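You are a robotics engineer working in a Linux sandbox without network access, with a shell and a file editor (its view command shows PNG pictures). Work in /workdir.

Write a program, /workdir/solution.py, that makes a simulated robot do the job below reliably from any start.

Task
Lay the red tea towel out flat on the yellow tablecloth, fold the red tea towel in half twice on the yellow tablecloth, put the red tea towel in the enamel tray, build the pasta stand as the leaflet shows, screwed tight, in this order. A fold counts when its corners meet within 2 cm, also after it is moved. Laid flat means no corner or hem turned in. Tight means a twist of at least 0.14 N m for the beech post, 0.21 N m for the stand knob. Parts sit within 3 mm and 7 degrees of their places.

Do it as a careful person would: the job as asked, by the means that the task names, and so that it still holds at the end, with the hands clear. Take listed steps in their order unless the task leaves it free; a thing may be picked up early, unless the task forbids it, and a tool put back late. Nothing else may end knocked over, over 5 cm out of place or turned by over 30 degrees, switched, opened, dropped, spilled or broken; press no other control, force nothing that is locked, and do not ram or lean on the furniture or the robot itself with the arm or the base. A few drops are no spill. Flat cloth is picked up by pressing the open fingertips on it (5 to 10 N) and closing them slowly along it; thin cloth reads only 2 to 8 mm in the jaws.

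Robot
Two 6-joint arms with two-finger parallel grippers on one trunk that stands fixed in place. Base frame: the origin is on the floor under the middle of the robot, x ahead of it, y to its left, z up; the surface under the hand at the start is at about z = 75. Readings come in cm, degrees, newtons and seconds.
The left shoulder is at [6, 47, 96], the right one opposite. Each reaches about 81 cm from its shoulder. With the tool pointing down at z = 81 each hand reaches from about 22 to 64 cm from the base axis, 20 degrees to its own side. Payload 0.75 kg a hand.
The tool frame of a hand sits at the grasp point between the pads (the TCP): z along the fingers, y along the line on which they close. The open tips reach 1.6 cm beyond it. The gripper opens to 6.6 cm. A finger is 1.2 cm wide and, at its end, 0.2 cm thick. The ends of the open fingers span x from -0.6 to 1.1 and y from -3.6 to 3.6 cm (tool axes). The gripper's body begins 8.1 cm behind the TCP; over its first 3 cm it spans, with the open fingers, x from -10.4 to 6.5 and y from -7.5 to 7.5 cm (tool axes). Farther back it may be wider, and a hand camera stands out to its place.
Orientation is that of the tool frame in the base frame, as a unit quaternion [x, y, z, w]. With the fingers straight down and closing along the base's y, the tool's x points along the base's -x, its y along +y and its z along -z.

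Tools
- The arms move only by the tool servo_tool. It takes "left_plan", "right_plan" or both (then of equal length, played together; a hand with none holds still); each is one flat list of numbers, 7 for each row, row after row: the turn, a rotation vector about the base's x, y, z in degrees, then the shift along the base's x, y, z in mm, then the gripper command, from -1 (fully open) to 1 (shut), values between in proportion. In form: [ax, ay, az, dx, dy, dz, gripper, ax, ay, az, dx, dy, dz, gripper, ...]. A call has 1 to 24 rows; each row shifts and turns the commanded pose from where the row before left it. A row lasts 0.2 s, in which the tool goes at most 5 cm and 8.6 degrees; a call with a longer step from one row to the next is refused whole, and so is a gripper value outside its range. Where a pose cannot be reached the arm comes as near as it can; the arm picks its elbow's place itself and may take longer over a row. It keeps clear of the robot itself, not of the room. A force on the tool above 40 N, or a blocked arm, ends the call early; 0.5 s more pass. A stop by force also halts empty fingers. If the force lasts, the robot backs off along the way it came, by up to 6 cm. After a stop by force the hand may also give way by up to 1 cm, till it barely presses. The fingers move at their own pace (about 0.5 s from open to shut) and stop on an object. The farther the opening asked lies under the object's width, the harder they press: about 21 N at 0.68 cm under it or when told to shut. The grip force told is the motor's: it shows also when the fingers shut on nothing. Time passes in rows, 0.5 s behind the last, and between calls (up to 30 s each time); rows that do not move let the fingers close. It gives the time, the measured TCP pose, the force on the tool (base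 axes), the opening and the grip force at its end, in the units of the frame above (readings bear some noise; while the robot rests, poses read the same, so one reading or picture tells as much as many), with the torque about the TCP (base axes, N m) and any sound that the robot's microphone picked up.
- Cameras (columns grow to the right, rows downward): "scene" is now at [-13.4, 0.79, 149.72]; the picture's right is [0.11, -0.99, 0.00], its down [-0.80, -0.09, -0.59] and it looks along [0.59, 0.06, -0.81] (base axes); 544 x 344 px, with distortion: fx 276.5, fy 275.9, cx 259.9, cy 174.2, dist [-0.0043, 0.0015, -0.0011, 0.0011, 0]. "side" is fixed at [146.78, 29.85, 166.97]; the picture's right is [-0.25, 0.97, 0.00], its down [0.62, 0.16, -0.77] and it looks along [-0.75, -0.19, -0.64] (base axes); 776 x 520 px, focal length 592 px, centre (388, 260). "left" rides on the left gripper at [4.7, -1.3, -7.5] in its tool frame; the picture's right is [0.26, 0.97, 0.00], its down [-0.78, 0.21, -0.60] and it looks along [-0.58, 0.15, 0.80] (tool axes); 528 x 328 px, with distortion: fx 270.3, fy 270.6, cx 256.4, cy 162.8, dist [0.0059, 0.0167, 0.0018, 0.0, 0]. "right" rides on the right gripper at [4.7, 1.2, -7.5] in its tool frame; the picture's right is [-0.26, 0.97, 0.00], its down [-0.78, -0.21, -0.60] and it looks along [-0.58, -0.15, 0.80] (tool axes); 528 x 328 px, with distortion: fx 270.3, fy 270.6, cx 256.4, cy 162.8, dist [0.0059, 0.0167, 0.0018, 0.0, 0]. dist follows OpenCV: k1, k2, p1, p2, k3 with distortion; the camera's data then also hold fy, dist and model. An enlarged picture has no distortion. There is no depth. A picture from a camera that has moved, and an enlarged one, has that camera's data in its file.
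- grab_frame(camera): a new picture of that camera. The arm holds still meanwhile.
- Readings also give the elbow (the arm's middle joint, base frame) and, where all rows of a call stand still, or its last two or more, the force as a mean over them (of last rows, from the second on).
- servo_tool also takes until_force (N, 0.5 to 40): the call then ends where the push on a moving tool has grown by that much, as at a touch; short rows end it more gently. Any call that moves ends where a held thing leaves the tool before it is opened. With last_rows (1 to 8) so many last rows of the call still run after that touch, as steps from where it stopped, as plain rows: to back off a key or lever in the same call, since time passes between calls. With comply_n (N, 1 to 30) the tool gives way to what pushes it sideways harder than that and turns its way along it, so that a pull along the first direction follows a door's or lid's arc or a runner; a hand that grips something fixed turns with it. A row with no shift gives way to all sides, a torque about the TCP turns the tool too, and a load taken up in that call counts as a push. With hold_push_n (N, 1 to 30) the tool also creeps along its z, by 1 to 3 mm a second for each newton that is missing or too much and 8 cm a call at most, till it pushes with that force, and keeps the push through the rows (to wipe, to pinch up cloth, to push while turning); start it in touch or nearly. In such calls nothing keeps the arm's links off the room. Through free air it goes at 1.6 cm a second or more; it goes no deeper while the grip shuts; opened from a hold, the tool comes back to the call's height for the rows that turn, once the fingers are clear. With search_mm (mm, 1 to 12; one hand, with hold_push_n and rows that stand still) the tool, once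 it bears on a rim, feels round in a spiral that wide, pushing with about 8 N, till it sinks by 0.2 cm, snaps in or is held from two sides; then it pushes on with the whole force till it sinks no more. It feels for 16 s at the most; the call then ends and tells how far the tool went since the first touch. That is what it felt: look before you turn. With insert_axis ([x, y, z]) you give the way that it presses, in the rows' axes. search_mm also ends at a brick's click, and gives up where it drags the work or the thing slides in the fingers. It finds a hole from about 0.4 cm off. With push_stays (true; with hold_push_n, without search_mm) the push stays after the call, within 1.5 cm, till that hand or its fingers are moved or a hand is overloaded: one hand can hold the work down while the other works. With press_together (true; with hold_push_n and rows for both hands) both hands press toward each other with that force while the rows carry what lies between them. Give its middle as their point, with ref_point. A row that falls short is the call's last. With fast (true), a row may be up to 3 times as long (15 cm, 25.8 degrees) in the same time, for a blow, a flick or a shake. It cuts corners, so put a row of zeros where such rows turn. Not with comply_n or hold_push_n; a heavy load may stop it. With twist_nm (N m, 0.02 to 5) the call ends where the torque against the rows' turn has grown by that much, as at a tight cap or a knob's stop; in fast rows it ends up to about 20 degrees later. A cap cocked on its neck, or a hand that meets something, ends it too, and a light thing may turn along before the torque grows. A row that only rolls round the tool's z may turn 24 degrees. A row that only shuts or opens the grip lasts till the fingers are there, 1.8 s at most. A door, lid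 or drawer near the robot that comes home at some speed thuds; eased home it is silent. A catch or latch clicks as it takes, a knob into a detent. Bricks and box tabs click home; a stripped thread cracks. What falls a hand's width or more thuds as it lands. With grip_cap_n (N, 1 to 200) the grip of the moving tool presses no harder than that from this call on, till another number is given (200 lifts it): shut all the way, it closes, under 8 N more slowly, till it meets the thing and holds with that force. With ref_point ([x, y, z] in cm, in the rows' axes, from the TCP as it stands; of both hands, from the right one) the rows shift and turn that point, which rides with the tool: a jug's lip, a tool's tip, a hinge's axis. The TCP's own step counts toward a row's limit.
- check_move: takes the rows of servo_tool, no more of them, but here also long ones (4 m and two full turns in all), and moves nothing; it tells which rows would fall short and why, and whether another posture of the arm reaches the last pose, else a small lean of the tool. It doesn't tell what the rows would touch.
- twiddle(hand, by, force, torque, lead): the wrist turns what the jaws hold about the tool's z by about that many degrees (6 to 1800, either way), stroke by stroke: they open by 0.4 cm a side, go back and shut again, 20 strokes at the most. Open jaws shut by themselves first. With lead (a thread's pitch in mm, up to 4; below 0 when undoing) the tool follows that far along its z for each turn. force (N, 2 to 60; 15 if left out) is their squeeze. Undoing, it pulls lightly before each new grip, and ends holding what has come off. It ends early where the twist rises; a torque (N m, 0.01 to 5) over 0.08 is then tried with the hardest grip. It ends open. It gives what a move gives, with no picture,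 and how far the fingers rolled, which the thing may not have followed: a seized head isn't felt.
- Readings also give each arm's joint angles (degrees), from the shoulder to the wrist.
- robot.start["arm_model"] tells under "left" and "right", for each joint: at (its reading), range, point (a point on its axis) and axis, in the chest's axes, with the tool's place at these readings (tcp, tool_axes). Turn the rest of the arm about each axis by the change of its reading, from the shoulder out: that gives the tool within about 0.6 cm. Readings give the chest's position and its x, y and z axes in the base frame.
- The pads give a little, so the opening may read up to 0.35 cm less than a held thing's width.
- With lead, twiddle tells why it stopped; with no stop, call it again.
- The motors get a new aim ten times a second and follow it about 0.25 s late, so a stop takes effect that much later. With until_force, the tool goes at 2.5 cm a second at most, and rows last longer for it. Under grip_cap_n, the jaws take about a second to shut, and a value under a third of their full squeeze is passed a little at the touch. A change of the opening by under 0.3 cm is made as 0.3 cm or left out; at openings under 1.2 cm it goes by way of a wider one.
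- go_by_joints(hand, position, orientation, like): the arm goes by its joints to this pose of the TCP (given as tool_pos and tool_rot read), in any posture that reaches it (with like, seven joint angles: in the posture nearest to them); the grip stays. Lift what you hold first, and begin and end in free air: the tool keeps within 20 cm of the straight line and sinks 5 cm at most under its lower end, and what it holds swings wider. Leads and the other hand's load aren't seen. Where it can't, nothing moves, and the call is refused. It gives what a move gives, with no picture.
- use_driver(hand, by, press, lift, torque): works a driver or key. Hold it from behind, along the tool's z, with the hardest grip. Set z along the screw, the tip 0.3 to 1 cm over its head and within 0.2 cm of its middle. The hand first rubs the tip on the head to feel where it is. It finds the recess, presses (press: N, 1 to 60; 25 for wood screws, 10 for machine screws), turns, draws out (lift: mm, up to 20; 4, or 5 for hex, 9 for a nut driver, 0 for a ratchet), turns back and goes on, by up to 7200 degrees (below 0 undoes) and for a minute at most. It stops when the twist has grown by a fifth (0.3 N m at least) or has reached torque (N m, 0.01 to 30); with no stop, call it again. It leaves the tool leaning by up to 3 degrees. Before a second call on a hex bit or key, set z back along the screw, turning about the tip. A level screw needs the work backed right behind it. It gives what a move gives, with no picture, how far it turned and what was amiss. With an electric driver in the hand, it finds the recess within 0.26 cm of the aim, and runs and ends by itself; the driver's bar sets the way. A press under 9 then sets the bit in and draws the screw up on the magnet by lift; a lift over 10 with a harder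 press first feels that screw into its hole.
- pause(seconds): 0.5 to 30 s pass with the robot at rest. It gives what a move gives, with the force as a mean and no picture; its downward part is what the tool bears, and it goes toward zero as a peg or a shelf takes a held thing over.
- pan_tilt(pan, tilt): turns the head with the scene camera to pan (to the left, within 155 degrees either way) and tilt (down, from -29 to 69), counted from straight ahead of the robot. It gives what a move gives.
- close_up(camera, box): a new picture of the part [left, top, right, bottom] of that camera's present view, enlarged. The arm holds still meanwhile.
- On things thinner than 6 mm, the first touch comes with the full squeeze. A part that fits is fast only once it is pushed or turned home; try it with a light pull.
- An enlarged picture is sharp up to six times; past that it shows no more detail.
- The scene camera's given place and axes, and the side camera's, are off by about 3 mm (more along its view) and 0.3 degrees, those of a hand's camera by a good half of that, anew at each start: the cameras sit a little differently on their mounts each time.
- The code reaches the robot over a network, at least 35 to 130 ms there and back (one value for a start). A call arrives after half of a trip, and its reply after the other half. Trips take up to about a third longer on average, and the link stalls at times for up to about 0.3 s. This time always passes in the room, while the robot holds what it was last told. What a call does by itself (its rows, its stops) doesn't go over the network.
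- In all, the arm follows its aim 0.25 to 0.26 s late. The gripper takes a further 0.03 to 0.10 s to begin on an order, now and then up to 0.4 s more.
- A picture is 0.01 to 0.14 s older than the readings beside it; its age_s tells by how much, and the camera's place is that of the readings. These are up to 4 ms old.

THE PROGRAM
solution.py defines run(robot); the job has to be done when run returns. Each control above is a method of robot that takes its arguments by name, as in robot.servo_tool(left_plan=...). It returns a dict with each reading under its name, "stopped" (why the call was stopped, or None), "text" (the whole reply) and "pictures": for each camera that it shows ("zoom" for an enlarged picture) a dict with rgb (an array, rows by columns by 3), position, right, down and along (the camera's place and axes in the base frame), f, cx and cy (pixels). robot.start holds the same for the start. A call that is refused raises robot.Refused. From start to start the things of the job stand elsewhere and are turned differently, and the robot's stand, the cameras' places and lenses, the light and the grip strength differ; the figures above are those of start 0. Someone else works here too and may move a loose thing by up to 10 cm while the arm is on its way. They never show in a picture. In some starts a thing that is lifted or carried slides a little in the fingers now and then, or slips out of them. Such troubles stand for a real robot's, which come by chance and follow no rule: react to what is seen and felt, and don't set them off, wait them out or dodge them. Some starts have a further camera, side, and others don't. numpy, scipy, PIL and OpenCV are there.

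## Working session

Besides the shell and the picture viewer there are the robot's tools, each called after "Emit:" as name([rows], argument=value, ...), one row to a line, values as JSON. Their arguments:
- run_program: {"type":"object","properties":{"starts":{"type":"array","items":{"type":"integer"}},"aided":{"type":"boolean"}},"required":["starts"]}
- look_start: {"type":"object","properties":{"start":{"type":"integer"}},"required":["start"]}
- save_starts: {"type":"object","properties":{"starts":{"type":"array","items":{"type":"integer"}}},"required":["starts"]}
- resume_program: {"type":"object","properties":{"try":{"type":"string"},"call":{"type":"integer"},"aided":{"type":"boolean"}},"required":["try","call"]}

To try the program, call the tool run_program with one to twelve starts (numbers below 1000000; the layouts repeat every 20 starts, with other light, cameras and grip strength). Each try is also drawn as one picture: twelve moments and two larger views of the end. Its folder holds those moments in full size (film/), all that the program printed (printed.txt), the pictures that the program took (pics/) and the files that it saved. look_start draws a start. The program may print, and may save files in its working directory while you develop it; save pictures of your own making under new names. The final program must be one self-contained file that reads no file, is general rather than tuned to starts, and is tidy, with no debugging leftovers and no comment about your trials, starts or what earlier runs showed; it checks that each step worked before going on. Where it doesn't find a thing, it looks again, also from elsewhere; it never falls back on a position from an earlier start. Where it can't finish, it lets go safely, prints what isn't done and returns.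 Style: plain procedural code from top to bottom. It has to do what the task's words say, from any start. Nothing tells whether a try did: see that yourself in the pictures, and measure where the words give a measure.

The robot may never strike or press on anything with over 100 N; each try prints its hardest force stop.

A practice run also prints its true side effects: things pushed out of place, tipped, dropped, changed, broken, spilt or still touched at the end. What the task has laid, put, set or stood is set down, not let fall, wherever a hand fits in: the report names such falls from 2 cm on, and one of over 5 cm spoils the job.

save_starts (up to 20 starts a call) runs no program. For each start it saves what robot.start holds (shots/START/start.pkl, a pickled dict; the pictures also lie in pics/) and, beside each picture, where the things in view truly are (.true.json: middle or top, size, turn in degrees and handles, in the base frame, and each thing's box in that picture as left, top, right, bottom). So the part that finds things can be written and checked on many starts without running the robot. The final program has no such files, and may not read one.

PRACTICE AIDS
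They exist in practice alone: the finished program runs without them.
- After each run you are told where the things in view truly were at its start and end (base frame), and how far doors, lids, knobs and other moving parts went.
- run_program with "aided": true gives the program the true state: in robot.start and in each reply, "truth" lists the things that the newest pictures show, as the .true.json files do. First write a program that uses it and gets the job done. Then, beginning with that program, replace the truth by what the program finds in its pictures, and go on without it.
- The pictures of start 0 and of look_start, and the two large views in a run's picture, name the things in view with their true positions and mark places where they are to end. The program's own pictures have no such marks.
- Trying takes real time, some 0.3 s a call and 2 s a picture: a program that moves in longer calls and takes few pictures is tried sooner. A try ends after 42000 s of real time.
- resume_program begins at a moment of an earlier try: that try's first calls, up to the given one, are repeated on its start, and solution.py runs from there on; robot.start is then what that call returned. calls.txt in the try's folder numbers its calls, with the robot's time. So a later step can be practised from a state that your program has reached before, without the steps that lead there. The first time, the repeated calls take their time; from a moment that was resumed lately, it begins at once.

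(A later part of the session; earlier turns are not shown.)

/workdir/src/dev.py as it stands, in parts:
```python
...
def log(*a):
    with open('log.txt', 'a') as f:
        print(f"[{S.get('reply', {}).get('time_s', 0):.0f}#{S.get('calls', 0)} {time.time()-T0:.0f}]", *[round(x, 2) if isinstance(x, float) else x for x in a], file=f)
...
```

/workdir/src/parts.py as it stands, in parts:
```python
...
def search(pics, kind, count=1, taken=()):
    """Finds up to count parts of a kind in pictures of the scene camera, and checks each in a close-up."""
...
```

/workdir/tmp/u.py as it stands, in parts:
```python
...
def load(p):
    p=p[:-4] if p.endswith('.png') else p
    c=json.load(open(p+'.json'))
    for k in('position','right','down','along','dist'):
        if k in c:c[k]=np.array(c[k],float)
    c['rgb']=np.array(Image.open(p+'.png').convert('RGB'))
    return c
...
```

```bash
cd /workdir && grep -v 'bear\|spread\|exact\|vacated' runs/147_start64/log.txt | cut -c1-200 | sed -n '/checkpoint flat/,$p' | head -120
```

```text
[258#144 392] checkpoint flat
[258#145 392] seen 25.5 15.9 75.2 | 63.0 11.4 75.1 | 65.5 39.2 75.1 | 28.1 42.8 75.1 | open 1.0 top 75.7 seen (25.1 15.8) (62.4 11.1) (64.3 39.0) (27.7 42.5)
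[258#145 392] sides [37.57 27.89 36.79 26.77] 0.46 0.95
[258#146 393] seen 25.5 15.9 75.2 | 63.0 11.4 75.1 | 65.5 39.2 75.1 | 28.1 42.8 75.1 | open 1.0 top 75.7 seen (25.0 15.8) (62.4 11.1) (64.3 38.9) (27.7 42.5)
[258#146 393] out -4.07 [39.23 12.4  75.  ] 0.48 71.28
[258#146 393] slide -1.93 0.58 34.55 28.23 24.32 30.43
[268#151 406]     stroked left [25.7 29.5 75. ] t-0.22 o0.0 F[ 6.8 -2.4  8.5] right [ 27.4 -12.7  91.7] t-0.48 o5.0 F[ 3.5  4.3 -1.1]
[269#152 408]     stroked left [24.5 30.  74.9] t-0.30 o0.0 F[ 4.9 -2.7  1.7] right [ 27.4 -12.7  91.7] t-0.48 o5.0 F[ 2.8  6.  -0.8]
[273#155 414] seen 21.7 17.8 68.0 | 52.3 12.4 75.1 | 55.7 40.0 75.1 | 21.5 44.8 71.2 | open 0.92 top 75.6 seen (21.5 16.6) (51.5 12.5) (54.4 39.6) (21.2 43.8)
[273#155 414] out -6.2 [39.44 12.4  75.  ] 0.5 64.42
[273#155 414] slide 0.0 3.86 37.16 28.13 24.8 27.32
[283#160 429]     stroked left [25.9 26.9 74.9] t0.01 o0.0 F[ 5.5 -1.6  8.8] right [ 27.4 -12.7  91.7] t-0.48 o5.0 F[ 2.6  4.9 -0.2]
[284#161 431]     stroked left [25.  26.8 75. ] t-0.59 o0.0 F[ 4.6 -2.   1.8] right [ 27.4 -12.7  91.7] t-0.48 o5.0 F[ 2.1  5.2 -1.2]
[288#164 438] seen 21.9 14.8 56.7 | 41.2 12.2 75.1 | 42.8 40.0 75.1 | 20.9 41.9 57.9 | open 0.61 top 75.6 seen (21.2 12.1) (40.4 11.8) (41.7 39.5) (21.5 40.2)
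[288#164 438] out -2.56 [39.07 12.4  75.  ] 0.47 57.44
[288#164 438] planned [40.72 13.46 41.93 36.05]
[296#169 447]     pressed left [40.2 36.3 75. ] t0.45 o5.92 F[-1.9  0.3  5.2] right [39.3 13.6 75.5] t0.27 o6.05 F[-5.7 -8.2  8.6]
[299#170 453]     shut left [38.1 36.4 75. ] t0.43 o0.73 F[ 7.6 -1.9  9.3] right [37.6 13.7 75.5] t0.05 o0.63 F[5.5 7.1 8.5]
[302#171 459]     pinched left [37.8 36.4 75. ] t0.50 o0.24 F[ 3.8 -0.7  8.5] right [37.5 13.7 75.5] t0.07 o0.63 F[6.7 6.4 9.3]
[302#171 459] pinched 22.1 13.4 57.9 | 38.3 13.1 75.1 | 39.3 39.5 75.1 | 21.0 40.9 57.7 | open 0.54 top 76.9 
[302#171 459] lean 40.44
[312#175 484] checkpoint drawn1
[312#176 484] seen 25.5 14.2 75.2 | 47.6 13.6 85.3 | 48.7 39.6 87.5 | 25.8 41.9 75.1 | open 0.64 top 89.3 seen (25.2 14.0) (55.0 15.2) (58.2 47.0) (25.4 41.5)
[312#176 484]     drawn left [46.9 36.9 87.5] t-0.08 o0.24 F[ 6.7 -0.9 -1.5] right [46.9 14.3 85.8] t-23.59 o0.24 F[ 3.9  6.4 -2.9]
[312#176 484] drawn 25.5 14.2 75.2 | 47.6 13.6 85.3 | 48.7 39.6 87.5 | 25.8 41.9 75.1 | open 0.64 top 89.3 
[312#176 484] near [25.11 14.07 25.41 41.19] span 22.23
[320#180 505] SWING [13.4  13.85] edge [0.35 0.37] excess [0.  0.2] along [5.38 4.74]
[320#180 505]     low left [30.5 37.3 76.6] t-18.89 o0.24 F[-2.4  1.1  2.5] right [30.9 15.2 76.7] t-19.80 o0.24 F[ -3.  -10.8   2.7]
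[320#180 505] low 25.5 14.2 75.1 | 31.5 14.4 76.6 | 32.7 39.5 77.1 | 25.8 41.9 75.1 | open 0.49 top 78.8 
[327#183 515] seen 25.5 14.2 75.1 | 29.5 14.1 76.5 | 31.7 41.0 75.8 | 25.8 41.9 75.1 | open 0.5 top 77.2 seen (25.2 14.3) (43.3 12.5) (44.0 40.9) (25.2 41.8)
[327#183 515]    ERR released W6.0 01:4.2(-4.0,0.2,-1.4) 32:6.0(-5.9,0.9,-0.7)
[327#183 515] checkpoint released
[335#188 526]     stroked left [25.2 14.2 75.1] t0.43 o0.0 F[ 5.  -1.9  5.7] right [ 25.9 -11.9  92.1] t-0.35 o3.25 F[ 3.1  5.3 -1.3]
[340#191 532] seen 23.5 12.7 75.4 | 27.4 12.2 76.2 | 31.2 39.2 75.8 | 25.0 40.5 75.1 | open 0.5 top 77.2 seen (23.2 12.5) (41.3 11.0) (43.0 38.7) (24.4 40.2)
[340#191 532]    ERR released W6.4 01:4.0(-3.9,0.5,-0.8) 32:6.4(-6.2,1.2,-0.7)
[340#191 532] checkpoint released
[347#195 540]    ERR pressed W6.4 01:4.1(-4.0,0.4,-0.8) 32:6.4(-6.2,1.2,-0.7)
[351#196 552]     slid left [24.3 37.4 75. ] t15.78 o0.0 F[ 7.  -2.2  7.4] right [24.7 16.2 75.6] t16.77 o0.0 F[5.4 4.3 7.3]
[351#196 552] slid 21.9 14.9 67.1 | 18.5 14.1 64.6 | 18.9 41.5 64.2 | 21.5 42.0 63.8 | open 0.25 top 77.0 
[355#197 562]     slid left [35.8 37.7 75.1] t1.04 o0.0 F[-6.2  0.8  7.5] right [34.8 15.9 75.6] t0.15 o0.0 F[-7.9 -6.4  6.3]
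[355#197 562] slid 21.0 15.1 73.4 | 20.9 14.6 74.7 | 21.3 42.5 75.4 | 21.3 42.6 75.0 | open 0.51 top 77.0 
[356#198 565] checkpoint fold1
[359#200 568] seen 21.0 15.1 73.5 | 20.9 14.7 74.8 | 21.5 42.5 75.5 | 21.5 42.8 75.1 | open 0.52 top 77.0 seen (21.4 14.3) (38.3 13.4) (39.1 41.2) (21.4 42.4)
[359#200 568] sides [16.92 27.86 17.73 28.15] 0.49 0.92
[359#200 568]    ERR now W1.4 01:1.4(0.1,0.4,-1.3) 32:0.4(0.0,0.2,-0.4)
[369#205 584]     stroked left [49.3 39.3 75.1] t-0.18 o0.0 F[-6.8  0.2  8. ] right [ 26.6 -11.8  93.4] t-0.97 o0.0 F[ 3.2  5.7 -0.4]
[371#206 590]     stroked left [55.9 37.1 75.2] t-0.31 o0.0 F[-8.1  2.2  6.6] right [ 26.6 -11.8  93.4] t-0.97 o0.0 F[3.6 5.7 0.1]
[374#207 596]     stroked left [59.8 32.6 75.2] t-0.08 o0.0 F[-8.4  2.9  5.8] right [ 26.6 -11.8  93.4] t-0.97 o0.0 F[ 3.5  4.8 -0.9]
[376#208 600]     stroked left [59.9 27.6 75.2] t-0.04 o0.0 F[-9.4  4.8  5.6] right [ 26.6 -11.8  93.4] t-0.97 o0.0 F[ 3.1  5.4 -1.1]
[380#211 606] seen 31.3 31.4 75.1 | 31.2 30.8 75.4 | 56.2 43.4 75.7 | 56.4 43.5 75.1 | open 0.52 top 77.0 seen (39.0 14.2) (62.8 26.4) (56.1 42.9) (30.9 30.4)
[386#214 610]     pat left [55.3 40.4 75.4] t-0.03 o0.0 F[-5.   0.4  2. ] right [ 26.6 -11.8  93.4] t-0.97 o0.0 F[ 3.   5.3 -0.9]
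[389#216 614]     pat left [56.2 41.4 75.7] t-0.13 o0.0 F[-5.1  0.2  2. ] right [ 26.6 -11.8  93.4] t-0.97 o0.0 F[ 3.1  5.5 -1.2]
[390#217 615]    ERR PATTED W0.7 01:0.7(0.1,0.6,-0.3) 32:0.7(0.2,0.2,-0.6)
[396#220 620]     pat left [33.3 29.7 75.5] t0.14 o0.0 F[ 1.4 -0.   2.2] right [ 26.6 -11.8  93.4] t-0.97 o0.0 F[ 3.3  5.4 -1.1]
[399#222 623]     pat left [32.3 29.9 75.5] t0.02 o0.0 F[ 1.3 -0.7  2.4] right [ 26.6 -11.8  93.4] t-0.97 o0.0 F[ 3.   5.4 -1.1]
[400#223 624]    ERR PATTED W0.7 01:0.7(0.1,0.6,-0.3) 32:0.7(0.2,0.2,-0.6)
[400#223 624] checkpoint turned
[403#225 626] seen 31.3 31.4 75.1 | 31.2 30.8 75.4 | 56.2 43.4 75.7 | 56.4 43.5 75.1 | open 0.52 top 77.0 seen (39.0 14.2) (62.7 26.4) (56.0 42.9) (30.9 30.4)
[403#225 626] sides [26.66 17.76 28.1  18.06] 0.41 0.95
[403#225 626]    ERR now W0.7 01:0.7(0.1,0.6,-0.3) 32:0.7(0.2,0.2,-0.6)
[403#226 626] seen 31.3 31.4 75.1 | 31.2 30.8 75.4 | 56.2 43.4 75.7 | 56.4 43.5 75.1 | open 0.52 top 77.0 seen (39.0 14.3) (62.8 26.4) (56.0 42.9) (30.8 30.4)
[403#226 626] out 22.1 [34.55 12.4  75.  ] 0.36 85.67
[403#226 627] slide -28.1 0.88 48.3 22.54 37.2 15.84
[414#231 643]     stroked left [38.5 15.7 75.1] t-0.16 o0.0 F[ 5.5 -1.1  7.5] right [ 26.6 -11.8  93.4] t-0.94 o0.0 F[ 2.4  4.9 -0.6]
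[415#232 646]     stroked left [37.  15.3 75.1] t-0.47 o0.0 F[ 3.6 -2.1 -1.2] right [ 26.6 -11.8  93.4] t-0.95 o0.0 F[ 2.6  4.4 -0.5]
[420#235 651] seen 27.9 33.0 75.1 | 27.6 32.5 75.4 | 54.8 29.6 75.7 | 55.2 30.1 75.1 | open 0.52 top 76.7 seen (24.8 13.9) (51.8 11.6) (54.5 29.1) (27.1 31.9)
[420#235 651] out -8.87 [39.65 12.4  75.  ] 0.69 63.75
[420#235 651] slide 0.0 2.03 36.67 21.9 24.21 22.0
[430#240 667]     stroked left [25.1 21.4 75. ] t-0.17 o0.0 F[ 5.4 -3.2  7.7] right [ 26.6 -11.8  93.4] t-0.95 o0.0 F[ 2.3  5.3 -0.8]
[432#241 669]     stroked left [24.2 21.5 75. ] t-0.88 o0.0 F[ 4.1 -4.2  2.1] right [ 26.6 -11.8  93.4] t-0.94 o0.0 F[ 3.   5.6 -0.8]
[436#244 675] seen 22.2 32.0 68.2 | 20.6 31.6 68.0 | 42.5 29.8 75.6 | 43.0 30.1 75.1 | open 0.41 top 76.2 seen (21.2 13.8) (40.1 11.6) (42.6 29.3) (21.4 31.3)
[436#244 675] out -7.86 [39.57 12.4  75.  ] 0.68 56.85
[436#244 675] planned [40.57 12.94 42.19 26.23]
[443#248 683]     pressed left [40.5 26.8 75. ] t1.34 o5.32 F[-4.9  3.1  9.3] right [39.2 13.1 75.4] t1.15 o5.28 F[-5.7 -8.   5.8]
[445#250 691]     shut left [38.5 26.9 75.1] t0.51 o0.32 F[ 7.2 -2.6  8.6] right [37.7 13.5 75.5] t0.71 o1.12 F[7.9 7.  9. ]
[447#253 699]     pinched left [38.1 26.9 75.6] t0.93 o0.32 F[-0.9 -1.1 -3.4] right [37.1 13.4 75.5] t0.90 o1.08 F[1.4 0.4 0.7]
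[447#253 699] pinched 22.2 31.4 67.7 | 20.2 30.9 68.0 | 38.8 29.8 79.2 | 39.7 30.4 76.3 | open 0.36 top 79.2 
[447#253 699] lean 35.29
[455#257 723] checkpoint drawn2
[455#258 724] seen 27.1 32.5 75.1 | 27.3 31.9 75.5 | 42.1 30.6 87.6 | 43.1 31.2 84.6 | open 0.33 top 87.6 seen (23.2 12.9) (50.4 15.1) (48.6 34.0) (26.6 31.5)
[455#258 724]     drawn left [41.8 27.7 84.1] t0.26 o0.32 F[ 4.9 -2.1 -1. ] right [41.7 14.2 83.7] t-17.89 o1.05 F[-5.3 -6.6  1.1]
[455#258 724] drawn 27.1 32.5 75.1 | 27.3 31.9 75.5 | 42.1 30.6 87.6 | 43.1 31.2 84.6 | open 0.33 top 87.6 
[455#258 724]    ERR drawn W3.2 01:0.8(-0.2,0.7,-0.4) 32:3.2(1.0,0.7,-3.0)
[455#258 724] near [23.65 13.77 26.54 31.7 ] span 13.39
[461#261 739] SWING [8.25 8.25] edge [-0.09  0.14] excess [0.93 0.77] along [5.83 5.37]
[466#263 758] SWING [9.75 9.94] edge [ 0.28 -0.03] excess [-0.37 -0.29] along [3.96 4.25]
[466#263 758]     low left [30.4 28.4 76.8] t8.81 o0.32 F[ 0.9 -1.3  2.8] right [28.1 15.1 76.8] t8.89 o1.05 F[0.6 2.2 2.5]
[466#263 758] low 27.2 32.5 75.1 | 27.4 31.9 75.4 | 31.7 31.4 80.3 | 32.3 31.9 77.2 | open 0.25 top 80.3 
[472#266 768] seen 27.2 32.5 75.1 | 27.4 31.9 75.3 | 24.8 32.4 75.1 | 26.7 32.5 76.9 | open 0.27 top 78.5 seen (23.8 13.6) (36.7 12.1) (39.6 31.2) (24.1 32.3)
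[472#266 768]    ERR released W2.7 01:0.8(-0.2,0.7,-0.2) 03:1.9(0.5,0.0,-1.8) 02:2.4(2.4,0.2,0.0)
[472#266 768] checkpoint released
[479#270 778]    ERR pressed W2.8 01:0.8(-0.2,0.7,-0.2) 03:1.9(0.3,-0.1,-1.9) 02:2.3(2.3,0.2,0.0)
[483#271 789]     slid left [24.3 29.8 75.3] t16.08 o0.0 F[ 5.7 -2.2  8.5] right [24.2 16.1 75.6] t16.94 o0.0 F[4.4 4.3 4.9]
[483#271 789] slid 22.2 32.1 69.3 | 20.8 31.9 69.5 | 20.8 31.9 67.3 | 19.1 33.1 69.2 | open 0.19 top 77.2 
[486#272 800]     slid left [35.7 30.2 75.3] t1.02 o0.0 F[-5.6  1.2  7. ] right [34.8 15.9 75.7] t0.76 o0.0 F[-4.9 -6.3  6.9]
[486#272 800] slid 26.9 33.0 75.1 | 27.2 32.5 75.3 | 24.8 32.6 75.1 | 26.6 33.9 76.8 | open 0.27 top 77.5 
[488#273 804] checkpoint fold2
[488#273 804]    ERR F2 W2.7 01:0.6(-0.2,0.5,-0.2) 03:1.9(0.3,-0.8,-1.7) 02:2.1(2.1,0.3,0.0)
[491#275 807] seen 27.0 33.0 75.1 | 27.2 32.5 75.3 | 24.9 32.6 75.1 | 26.7 33.8 76.8 | open 0.27 top 77.5 seen (25.3 13.8) (38.6 13.8) (39.4 32.4) (24.2 31.6)
[497#278 814]     pat left [25.7 30.  75.6] t-0.69 o0.0 F[-0.5 -0.3  2.1] right [ 26.8 -11.5  93.6] t-0.87 o0.0 F[ 3.6  5.5 -0.7]
[500#280 821]     pat left [25.5 30.4 75.6] t-3.84 o0.0 F[-2.4  1.4  2.2] right [ 26.8 -11.5  93.6] t-0.87 o0.0 F[ 3.4  5.3 -0.9]
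[501#281 823]    ERR PATTED W2.4 01:0.6(-0.3,0.5,-0.2) 03:1.7(0.7,-0.8,-1.3) 02:2.1(2.1,0.3,0.0)
[504#283 827] seen 27.0 33.0 75.1 | 27.3 32.5 75.3 | 24.9 32.6 75.1 | 26.2 33.8 76.4 | open 0.27 top 77.5 seen (25.1 13.8) (38.7 13.9) (39.4 32.3) (24.1 32.6)
[508#285 830] before 27.0 33.0 75.1 | 27.3 32.5 75.3 | 24.9 32.6 75.1 | 26.2 33.8 76.4 | open 0.27 top 77.5 
[512#287 834] before 27.0 33.0 75.1 | 27.3 32.5 75.3 | 24.9 32.6 75.1 | 26.2 33.8 76.4 | open 0.27 top 77.5 
[517#289 838] seen 27.0 33.0 75.1 | 27.3 32.5 75.3 | 24.9 32.6 75.1 | 26.2 33.8 76.4 | open 0.27 top 77.5 seen (25.2 13.8) (38.7 13.8) (39.4 32.3) (24.2 32.6)
[517#289 838] sides [13.5  18.5  15.26 18.78] 1.0 1.02
[517#289 838]    ERR now W2.4 01:0.6(-0.3,0.5,-0.2) 03:1.7(0.8,-0.8,-1.3) 02:2.1(2.1,0.3,0.0)
[517#290 839] rim [0.04, 0.166, 0.166]
[517#290 839] tray (array([45.35, 59.35, 75.  ]), np.float64(0.0))
[539#299 861] rim [0.04, 0.152, 0.149]
[539#299 861] tray (array([53.03, 26.52, 75.  ]), np.float64(92.12109375))
[539#299 861] checkpoint lined
[539#300 862] seen 27.0 33.0 75.1 | 27.3 32.5 75.3 | 24.9 32.6 75.1 | 26.2 33.8 76.4 | open 0.27 top 77.5 seen (25.1 13.8) (38.6 13.7) (39.4 32.3) (24.2 32.7)
[539#301 863] rim [0.04, 0.152, 0.149]
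[539#301 863] tray (array([53.03, 26.52, 75.  ]), np.float64(92.12109375))
[539#301 863]    ERR START W2.4 01:0.6(-0.3,0.5,-0.2) 03:1.7(0.8,-0.8,-1.3) 02:2.1(2.1,0.3,0.0)
[550#306 873]     pressed left [36.7 22.9 75. ] t-2.60 o6.51 F[-5.3  3.9  7.8] right [ 26.7 -11.5  93.6] t-0.87 o0.0 F[ 3.4  5.3 -0.8]
[554#307 887]     pinched left [33.8 22.8 75.1] t-1.74 o1.08 F[ 5.8 -1.1  8.2] right [ 26.7 -11.5  93.6] t-0.91 o0.0 F[ 2.4  5.4 -0.7]
[558#309 903]     pinched left [33.3 22.8 75.1] t-2.21 o1.08 F[ 1.2 -0.6  9.6] right [ 26.7 -11.5  93.6] t-0.91 o0.0 F[ 3.4  5.2 -0.8]
```

```bash
cd /workdir && cat src/cloth.py; sed -n 1,140p src/vision.py
```

```text
# ---------------------------------------------------------------- seeing the towel

AREA, CELL = ((16, 80), (-2, 76)), 0.2
TOWEL = (38.0, 28.0)
TRAY, RIM = (24.6, 19.1), 2.9


def disc(radius):
    n = 2 * int(round(radius / CELL)) + 1
    return cv2.getStructuringElement(cv2.MORPH_ELLIPSE, (n, n))


def cells(points):
    """Rows and columns in a map of the area."""
    return (np.asarray(points)[..., :2] - vec(AREA[0][0], AREA[1][0])) / CELL


def places(cells, z=TABLE):
    xy = np.asarray(cells) * CELL + vec(AREA[0][0], AREA[1][0])
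    return np.concatenate([xy, np.full_like(xy[..., :1], z)], -1)


def largest(mask):
    """The outline of the largest patch of a map, as rows and columns."""
    outlines = cv2.findContours(mask.astype(np.uint8), cv2.RETR_EXTERNAL, cv2.CHAIN_APPROX_NONE)[0]
    return max(outlines, key=cv2.contourArea)[:, 0, ::-1] if outlines else np.zeros((0, 2), int)


def filled(outline, like):
    return cv2.fillPoly(np.zeros(like.shape[:2], np.uint8), [np.round(outline[:, ::-1]).astype(np.int32)], 1) > 0


def tints(rgb, shown):
    """How much redder, bluer and lighter than the tablecloth each place is."""
    r, g, b = np.log(cv2.GaussianBlur(rgb.astype(np.float32) + 6, (0, 0), 0.7)).transpose(2, 0, 1)
    yellow = shown & (r - g < 0.35) & (g - b > 0.2) & (r > 4.7)
    return [c - np.median(c[yellow if yellow.any() else shown]) for c in (r - g, b - g, r)]


def table_map(pic, z=TABLE + 0.2):
    """Maps of where the picture shows the towel and the bare tablecloth."""
    rgb, _, shown = top_view(pic, z, CELL, AREA)
    redder, bluer, lighter = tints(rgb, shown)
    red = shown & (redder > 0.3) & (bluer > 0.12) & (lighter > -1.1)
    checks = largest(cv2.morphologyEx(red.astype(np.uint8), cv2.MORPH_CLOSE, disc(1.3)))
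    towel = np.zeros_like(red)
    if len(checks) > 40:
        core = filled(checks, red)
        near = cv2.dilate(core.astype(np.uint8), disc(1.8)) > 0
        usual = np.median(bluer[core])
        pale = (bluer > 0.55 * usual) & (bluer < usual + 0.09) & (lighter > -0.33)
        towel = filled(largest(cv2.morphologyEx((core | near & pale).astype(np.uint8), cv2.MORPH_OPEN, disc(0.2))), red)
    bare = shown & (abs(redder) < 0.2) & (bluer < 0.13 + 0.25 * np.minimum(lighter, 0))
    return dict(towel=towel, red=red, bare=bare, shown=shown, rgb=rgb, tints=(redder, bluer, lighter))


def four_corners(outline):
    """The four points of an outline that span the most of it, counter-clockwise from above."""
    hull = outline[ConvexHull(outline).vertices].astype(float)
    gap = hull[None] - hull[:, None]
    side = gap[:, :, None, 0] * gap[:, None, :, 1] - gap[:, :, None, 1] * gap[:, None, :, 0]
    a, c = np.unravel_index(np.argmax(side.max(2) - side.min(2)), side.shape[:2])
    return hull[[a, side[a, c].argmin(), c, side[a, c].argmax()]]


def corner_at(outline, guess, a, b):
    """The corner near guess whose edges leave it along a and b, and how much of its tip is missing; or None."""
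    near = outline[np.linalg.norm(outline - guess, axis=1) < 10]
    if len(near) < 30:
        return None
    tip, sides = near[np.argmin(near @ (a + b))], []
    for along, inward in ((a, b), (b, a)):
        far, off = (outline - tip) @ along, (outline - tip) @ inward
        on = (far > 3) & (far < 8) & (abs(off) < 3)
        if on.sum() < 12:
            return None
        slope, first = np.polyfit(far[on], off[on], 1)
        sides.append((tip + first * inward, along + slope * inward))
    (p, u), (q, v) = sides
    corner = p + u * np.linalg.lstsq(np.c_[u, -v], q - p, rcond=None)[0][0]
    return corner, np.linalg.norm(near - corner, axis=1).min()


def sharp_corners(outline, corners):
    """The corners of a four-sided outline more exactly, and the most that is missing of their tips."""
    found = [corner_at(outline, corners[k], unit(corners[k - 1] - corners[k]), unit(corners[k - 3] - corners[k])) or (corners[k], 9.0) for k in range(4)]
    return np.array([p if cut < 2 else corner for (p, cut), corner in zip(found, corners)]), max(cut for _, cut in found)


def sides_of(corners):
    return np.linalg.norm(np.roll(corners, -1, 0) - corners, axis=1)


def free_area(m):
    """Where the table begins along x, and where the board with the stand's parts ends along y."""
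    _, bluer, lighter = m["tints"]
    seen = m["shown"] & ~(cv2.dilate(m["towel"].astype(np.uint8), disc(1.0)) > 0)
    found = []
    for axis, tint, box in ((0, lighter, ((17, 8), (30, 60))), (1, lighter / 3 - bluer, ((30, -1), (56, 20)))):
        (top, left), (bottom, right) = cells(box).astype(int)
        steps = np.ma.masked_array(cv2.Sobel(cv2.GaussianBlur(tint, (0, 0), 1.5), -1, axis, 1 - axis), ~seen)[top:bottom, left:right]
        found.append(box[0][axis] + CELL * np.argmax(steps.filled(0).mean(1 - axis)) + 0.3)
    return found


def rim_near(blue, outline):
    """How well the tray's rim fits the blue places round that outline, and the tray's middle and the way its length points."""
    box = cv2.boxPoints(cv2.minAreaRect(outline.astype(np.float32)))
    best = at_height(places(box.mean(0)), TABLE), wrap(bearing(max(box[1] - box[0], box[2] - box[1], key=norm)) - 45, 180) + 45
    for step in (0.5, 0.15):
        line = np.arange(-6, 7) * step
        tries = [(best[0] + vec(x, y, 0), best[1] + 2 * a) for x in line for y in line for a in line[::2]]
        scores = sample(cv2.GaussianBlur(blue, (0, 0), 0.8 * step / CELL), cells([border(*t, TRAY, 2) for t in tries])[..., ::-1]).mean(1)
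        best = tries[np.argmax(scores)]
    return scores.max(), best


def tray_in(pic):
    """The middle of the tray, empty or with the towel in it, and the way its length points; or None."""
    m = table_map(pic, TABLE + RIM)
    redder, bluer, lighter = m["tints"]
    white = m["shown"] & (bluer > 0.2) & (redder < 0.02) & (lighter > -0.45) & ~m["towel"]
    found = [(0.04, None)]
    for dish in (white.astype(np.uint8), cv2.morphologyEx((white | m["towel"]).astype(np.uint8), cv2.MORPH_CLOSE, disc(1.5))):
        outline = largest(cv2.morphologyEx(dish, cv2.MORPH_OPEN, disc(1.5)))
        if len(outline) > 200 and (filled(outline, white) & white).sum() > 60 / CELL ** 2:
            blue = bluer - redder - np.median((bluer - redder)[filled(outline, white) & white])
            found.append(rim_near(np.clip(blue, 0, 0.2) * ~m["towel"], outline))
    log('rim', [round(float(f[0]), 3) for f in found])
    return max(found, key=lambda f: f[0])[1]


def rectangle(middle, yaw, size):
    """Corners counter-clockwise from the near right one."""
    return middle + np.array([a * size[0] * heading(yaw) + b * size[1] * heading(yaw + 90) for a, b in ((-1, -1), (1, -1), (1, 1), (-1, 1))]) / 2


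def border(middle, yaw, size, gap=0.0):
    """Points along the sides of a rectangle, but not within gap of its corners."""
    corners = rectangle(middle, yaw, size)
    ends = [(a + gap * unit(b - a), b - gap * unit(b - a)) for a, b in zip(corners, np.roll(corners, -1, 0))]
    return np.vstack([np.linspace(a, b, 14) for a, b in ends])




# ---------------------------------------------------------------- pictures

def prepared(picture):
    pic = dict(picture)
    pic["eye"] = np.array(pic["position"], float)
    pic["axes"] = Rotation.from_matrix(np.array([pic["right"], pic["down"], pic["along"]], float).T).as_matrix()
    pic["size"] = vec(*pic["rgb"].shape[1::-1])
    return pic


def project(pic, points):
    """Pixel places (whole numbers are pixel middles) of points in the base frame."""
    c = (np.asarray(points, float) - pic["eye"]) @ pic["axes"]
    depth = np.maximum(c[..., 2], 0.5)
    x, y = c[..., 0] / depth, c[..., 1] / depth
    if pic.get("dist") is not None:
        k1, k2, p1, p2, k3 = pic["dist"]
        r2 = np.minimum(x * x + y * y, 4)
        s = 1 + r2 * (k1 + r2 * (k2 + r2 * k3))
        x, y = x * s + 2 * p1 * x * y + p2 * (r2 + 2 * x * x), y * s + p1 * (r2 + 2 * y * y) + 2 * p2 * x * y
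    return np.stack([pic["cx"] - 0.5 + pic["f"] * x, pic["cy"] - 0.5 + pic.get("fy", pic["f"]) * y], -1)


def rays(pic, pixels):
    pixels = np.asarray(pixels, float)
    K = np.array([[pic["f"], 0, pic["cx"] - 0.5], [0, pic.get("fy", pic["f"]), pic["cy"] - 0.5], [0, 0, 1]])
    dist = np.array(pic["dist"], float) if pic.get("dist") is not None else None
    xy = cv2.undistortPoints(pixels.reshape(-1, 1, 2), K, dist).reshape(pixels.shape)
    return unit(np.concatenate([xy, np.ones_like(xy[..., :1])], -1) @ pic["axes"].T)


def on_level(pic, pixels, z):
    """Where the lines of sight through pixels meet the height z."""
    d = rays(pic, pixels)
    return pic["eye"] + d * ((z - pic["eye"][2]) / d[..., 2:])


def sample(image, pixels):
    shape = pixels.shape[:-1]
    flat = pixels.reshape(shape[0], -1, 2).astype(np.float32)
    out = cv2.remap(image, flat[..., 0], flat[..., 1], cv2.INTER_LINEAR, borderMode=cv2.BORDER_REPLICATE)
    return out.reshape(shape + image.shape[2:])


def inside(pic, pixels, margin=0):
    return ((pixels >= margin) & (pixels <= pic["size"] - 1 - margin)).all(-1)


# ---------------------------------------------------------------- shapes and their edges

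def across(axis):
    """Two unit vectors at right angles to axis and to each other."""
    u = unit(np.cross(axis, np.eye(3)[np.argmin(abs(axis))]))
    return u, np.cross(axis, u)


def drum(a, b, radius, rims=(1, 1), sides=True):
    """A cylinder from a to b; rims tells which of its ends show as edges."""
    a, b = np.array(a, float), np.array(b, float)
    axis = unit(b - a)
    u, v = across(axis)
    angles = np.arange(16) * np.pi / 8
    normals = np.vstack([np.outer(np.cos(angles), u) + np.outer(np.sin(angles), v), axis, -axis])
    offsets = normals @ a + np.r_[np.full(16, radius * 0.97), norm(b - a), 0]
    return dict(circles=[(c, axis, radius) for c, shown in zip((a, b), rims) if shown],
                tubes=[(a, b, radius)] if sides else [], hull=(normals, offsets))


def ring(centre, axis, radius):
    return dict(circles=[(np.array(centre, float), np.array(axis, float), radius)])


def octagon(radius, low, high):
    """An upright eight-sided block; radius goes to the middle of its faces."""
    corners = np.array([heading(22.5 + 45 * k) for k in range(8)]) * radius / np.cos(np.pi / 8)
    lines = [(corners[k] + z * UP, corners[k - 1] + z * UP) for k in range(8) for z in (low, high)]
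    lines += [(c + low * UP, c + high * UP) for c in corners]
    normals = np.array([heading(45 * k) for k in range(8)] + [UP, -UP])
    return dict(lines=lines, hull=(normals, np.r_[np.full(8, radius), high, -low]))


def block(corners):
    """The convex body round the corners; it only hides things."""
    faces = np.unique(ConvexHull(corners).equations.round(6), axis=0)
    return dict(hull=(faces[:, :3], -faces[:, 3]))


def placed(shapes, p, R):
    """The shapes turned by R and shifted by p."""
    out = []
    for s in shapes:
        t = dict(circles=[(R @ c + p, R @ n, r) for c, n, r in s.get("circles", ())],
                 tubes=[(R @ a + p, R @ b + p, r) for a, b, r in s.get("tubes", ())],
                 lines=[(R @ a + p, R @ b + p) for a, b in s.get("lines", ())])
        if "hull" in s:
            normals = s["hull"][0] @ R.T
            t["hull"] = normals, s["hull"][1] + normals @ p
        out.append(t)
    return out


def hidden(points, eye, shapes):
    """Which points have one of the shapes between them and the eye."""
    out = np.zeros(len(points), bool)
    for s in shapes:
        if "hull" in s:
            normals, offsets = s["hull"]
            room = offsets - 0.015 - points @ normals.T
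            speed = (eye - points) @ normals.T
            t = room / np.where(abs(speed) < 1e-9, 1e-9, speed)
            enter = np.where(speed < 0, t, 0).max(1).clip(0)
            leave = np.where(speed >= 0, t, 1).min(1).clip(None, 1)
            out |= enter < leave
    return out


def edges(pic, shapes, covers=(), spacing=5):
    """Points on the visible edges of shapes, their pixels, and the edges' normals in the picture."""
    eye, points, ways = pic["eye"], [np.zeros((0, 3))], [np.zeros((0, 3))]

    def count(length, at):
        return int(np.clip(length * pic["f"] / max(norm(at - eye), 3) / spacing, 4, 120))

    for s in shapes:
        lines = list(s.get("lines", ()))
        for a, b, r in s.get("tubes", ()):
            axis = unit(b - a)
            toward = eye - a - axis * ((eye - a) @ axis)
            c = min(r / (norm(toward) + 1e-9), 1)
            for side in (-1, 1):
                offset = r * (c * unit(toward) + side * np.sqrt(1 - c * c) * np.cross(axis, unit(toward)))
                lines.append((a + offset, b + offset))
        for a, b in lines:
            n = count(norm(b - a), (a + b) / 2)
            points.append(a + np.outer((np.arange(n) + 0.5) / n, b - a))
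            ways.append(np.tile(unit(b - a), (n, 1)))
        for c, axis, r in s.get("circles", ()):
            u, v = across(axis)
```

```bash
cd /workdir && cat tmp/vv.py; ls runs/147_start64 | grep left | tail -12; cat tmp/ga.py; python3 tmp/ga.py 147 | grep '| 23'
```

```text
# vv.py COLS W run:pattern ... : raw pictures of several runs
import sys,pickle,glob,numpy as np,cv2,os
os.path.exists("/workdir/tmp/m.png") and os.remove("/workdir/tmp/m.png")
cols,W=int(sys.argv[1]),int(sys.argv[2]);ims=[]
for a in sys.argv[3:]:
    r,n,*sl=a.split(':',2);fs=sorted(glob.glob(f'/workdir/runs/{r}*/pic_*{n}.pkl'))
    for f in eval(f"fs[{sl[0]}]") if sl else fs:
        p=pickle.load(open(f,'rb'));p=p['rgb'] if isinstance(p,dict) else p
        im=cv2.resize(np.ascontiguousarray(p[...,::-1]).astype(np.uint8),(W,int(W*.64)),interpolation=cv2.INTER_AREA);cv2.putText(im,r+' '+os.path.basename(f)[4:-4],(4,14),0,.5,(255,0,0));ims.append(im)
while len(ims)%cols: ims.append(ims[0]*0)
cv2.imwrite('/workdir/tmp/m.png',np.vstack([np.hstack(ims[i:i+cols]) for i in range(0,len(ims),cols)]))
pic_0021_left.pkl
pic_0023_left.pkl
pic_0025_left.pkl
pic_0027_left.pkl
pic_0249_left.pkl
pic_0251_left.pkl
pic_0253_left.pkl
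pic_0285_left.pkl
pic_0287_left.pkl
pic_0327_left.pkl
pic_0329_left.pkl
pic_0334_left.pkl
# gathers of the folds
import glob,re,sys,numpy as np
np.set_printoptions(precision=1,suppress=True,linewidth=200)
def C(l,k): return np.array(l.split(k)[1].split('open')[0].replace('|','').split(),float).reshape(4,3)
def H(l):
    v=[np.array(x.split(),float) for x in re.findall(r'\[([-\d. ]+)\]',l)]
    return v[0],v[2],[float(o) for o in re.findall(r' o([\d.]+)',l)],v[1],v[3]
rows={1:[],2:[]}
for d in sorted(sum((glob.glob('/workdir/runs/%s*'%a) for a in sys.argv[1:]),[])):
    g=None
    for l in open(d+'/log.txt'):
        if '] seen ' in l: seen=C(l,'] seen ')
        if '] planned' in l: g=dict(plan=np.array(l.split('planned [')[1][:-2].split(),float),c=seen,o=[])
        if not g: continue
        if 'pressed left' in l: g['p']=H(l)
        elif 'p' in g and 'q' not in g and 'bear left' in l: g['o'].append(H(l)[2])
        if 'pinched left' in l: g['q']=H(l)
        elif '] pinched' in l: g['k']=C(l,'] pinched')
        if '] drawn' in l and 'left' not in l: g['d']=C(l,'] drawn')
        if 'SWING' in l: g['a']=l.split('along')[1].strip()
        if '] low ' in l and 'left' not in l:
            c,k,dd=g['c'],g['k'],g['d'];n=1 if np.linalg.norm(c[0]-c[1])>20 else 2;o=np.array(g['o'])
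            s='%s L: at %.1f went %.1f o %s | R: at %.1f went %.1f o %s'%(d[14:17]+'s'+d.split('start')[1],g['plan'][2]-g['p'][0][0],g['p'][0][0]-g['q'][0][0],' '.join('%.2f'%x for x in o[:,0]),g['plan'][0]-g['p'][1][0],g['p'][1][0]-g['q'][1][0],' '.join('%.2f'%x for x in o[:,1]))
            if n==2: s+=' | 23 %s->%s 01 %s'%((c[2]-c[3])[:2],k[2]-k[3],(dd[1]-dd[0])[:2])
            rows[n].append(s+' held '+g.get('a',''));g=None
for n in rows: print('\n'.join(re.sub(' +',' ',r) for r in rows[n]),'\n')
147s22 L: at 2.1 went 2.7 o 1.19 1.13 | R: at 1.9 went 2.4 o 1.25 1.18 | 23 [-0.5 -1.2]->[-1.2 -1.1 0.3] 01 [1.5 0.5] held [5.55 1.9 ]
147s25 L: at 2.3 went 2.5 o 1.15 1.10 | R: at 2.0 went 2.7 o 0.46 0.41 | 23 [ 0.7 -2.2]->[-1.3 -1.2 -0.5] 01 [3.4 1.5] held [6.22 2.03]
147s29 L: at 2.2 went 2.6 o 0.54 0.32 | R: at 1.8 went 2.5 o 0.53 0.39 | 23 [-0.3 -0.8]->[0.2 0.5 0.3] 01 [ 0. -0.4] held [5.63 5.67]
147s43 L: at 2.0 went 2.8 o 1.19 1.18 | R: at 1.4 went 2.7 o 0.76 0.62 | 23 [-0.6 -0.3]->[ 0. -0.7 -0.1] 01 [ 0.8 -0.3] held [6.91 1.85]
147s46 L: at 1.9 went 2.9 o 0.68 0.38 | R: at 1.3 went 2.7 o 0.88 0.88 | 23 [-0.5 -1. ]->[ 0.3 -1.5 0.5] 01 [-0.2 0. ] held [5.22 3.7 ]
147s47 L: at 1.8 went 3.0 o 1.17 1.12 | R: at 1.4 went 2.7 o 0.44 0.42 | 23 [-0.6 -0.7]->[-0.3 -0.7 0.9] 01 [1.9 0.6] held [5.04 1.97]
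147s60 L: at 1.8 went 2.2 o 0.85 0.68 | R: at 1.2 went 2.1 o 0.92 0.92 | 23 [-0.6 -0.8]->[ 0.4 -1.5 0.9] 01 [ 0.1 -0.5] held [4.49 3.8 ]
147s64 L: at 1.7 went 2.4 o 0.32 0.32 | R: at 1.4 went 2.1 o 1.12 1.08 | 23 [-0.5 -0.3]->[-0.9 -0.6 2.9] 01 [ 0.2 -0.6] held [3.96 4.25]
147s68 L: at 1.4 went 2.4 o 0.53 0.29 | R: at 1.1 went 2.0 o 1.06 1.04 | 23 [-1.1 -0.5]->[-1. -0.9 3.3] 01 [ 0. -0.2] held [6.03 4.2 ]
147s80 L: at 2.1 went 2.0 o 0.90 0.37 | R: at 1.5 went 2.2 o 1.05 1.02 | 23 [-0.4 -0.1]->[-1. -1. 3.8] 01 [ 0.1 -0.1] held [3.54 4.07]
147s84 L: at 1.8 went 2.4 o 1.10 1.08 | R: at 1.7 went 2.3 o 1.12 1.12 | 23 [-0.7 -0.8]->[-1. -1.1 3. ] 01 [0.4 0.2] held [6.67 2.13] 
```

```bash
cd /workdir && cat > tmp/pk.py <<'E'
# pk.py RUN start... : the three gather pictures
import sys,pickle,glob,numpy as np,cv2,os,re
os.path.exists("/workdir/tmp/m.png") and os.remove("/workdir/tmp/m.png")
rows=[]
for s in sys.argv[2:]:
    d=f'/workdir/runs/{sys.argv[1]}_start{s}';n=[int(re.search(r'#(\d+)',l).group(1)) for l in open(d+'/log.txt') if '] planned' in l][-1]
    fs=[f for f in sorted(glob.glob(d+'/pic_*left.pkl')) if int(os.path.basename(f)[4:8])>n][:3];ims=[]
    for f in fs:
        im=np.ascontiguousarray(pickle.load(open(f,'rb'))['rgb'][...,::-1]).astype(np.uint8);cv2.putText(im,s,(4,14),0,.5,(255,0,0));ims.append(im)
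    rows.append(np.hstack(ims))
cv2.imwrite('/workdir/tmp/m.png',np.vstack(rows))
E
python3 tmp/pk.py 147 29 64 47 84
```

```text
(no output)
```

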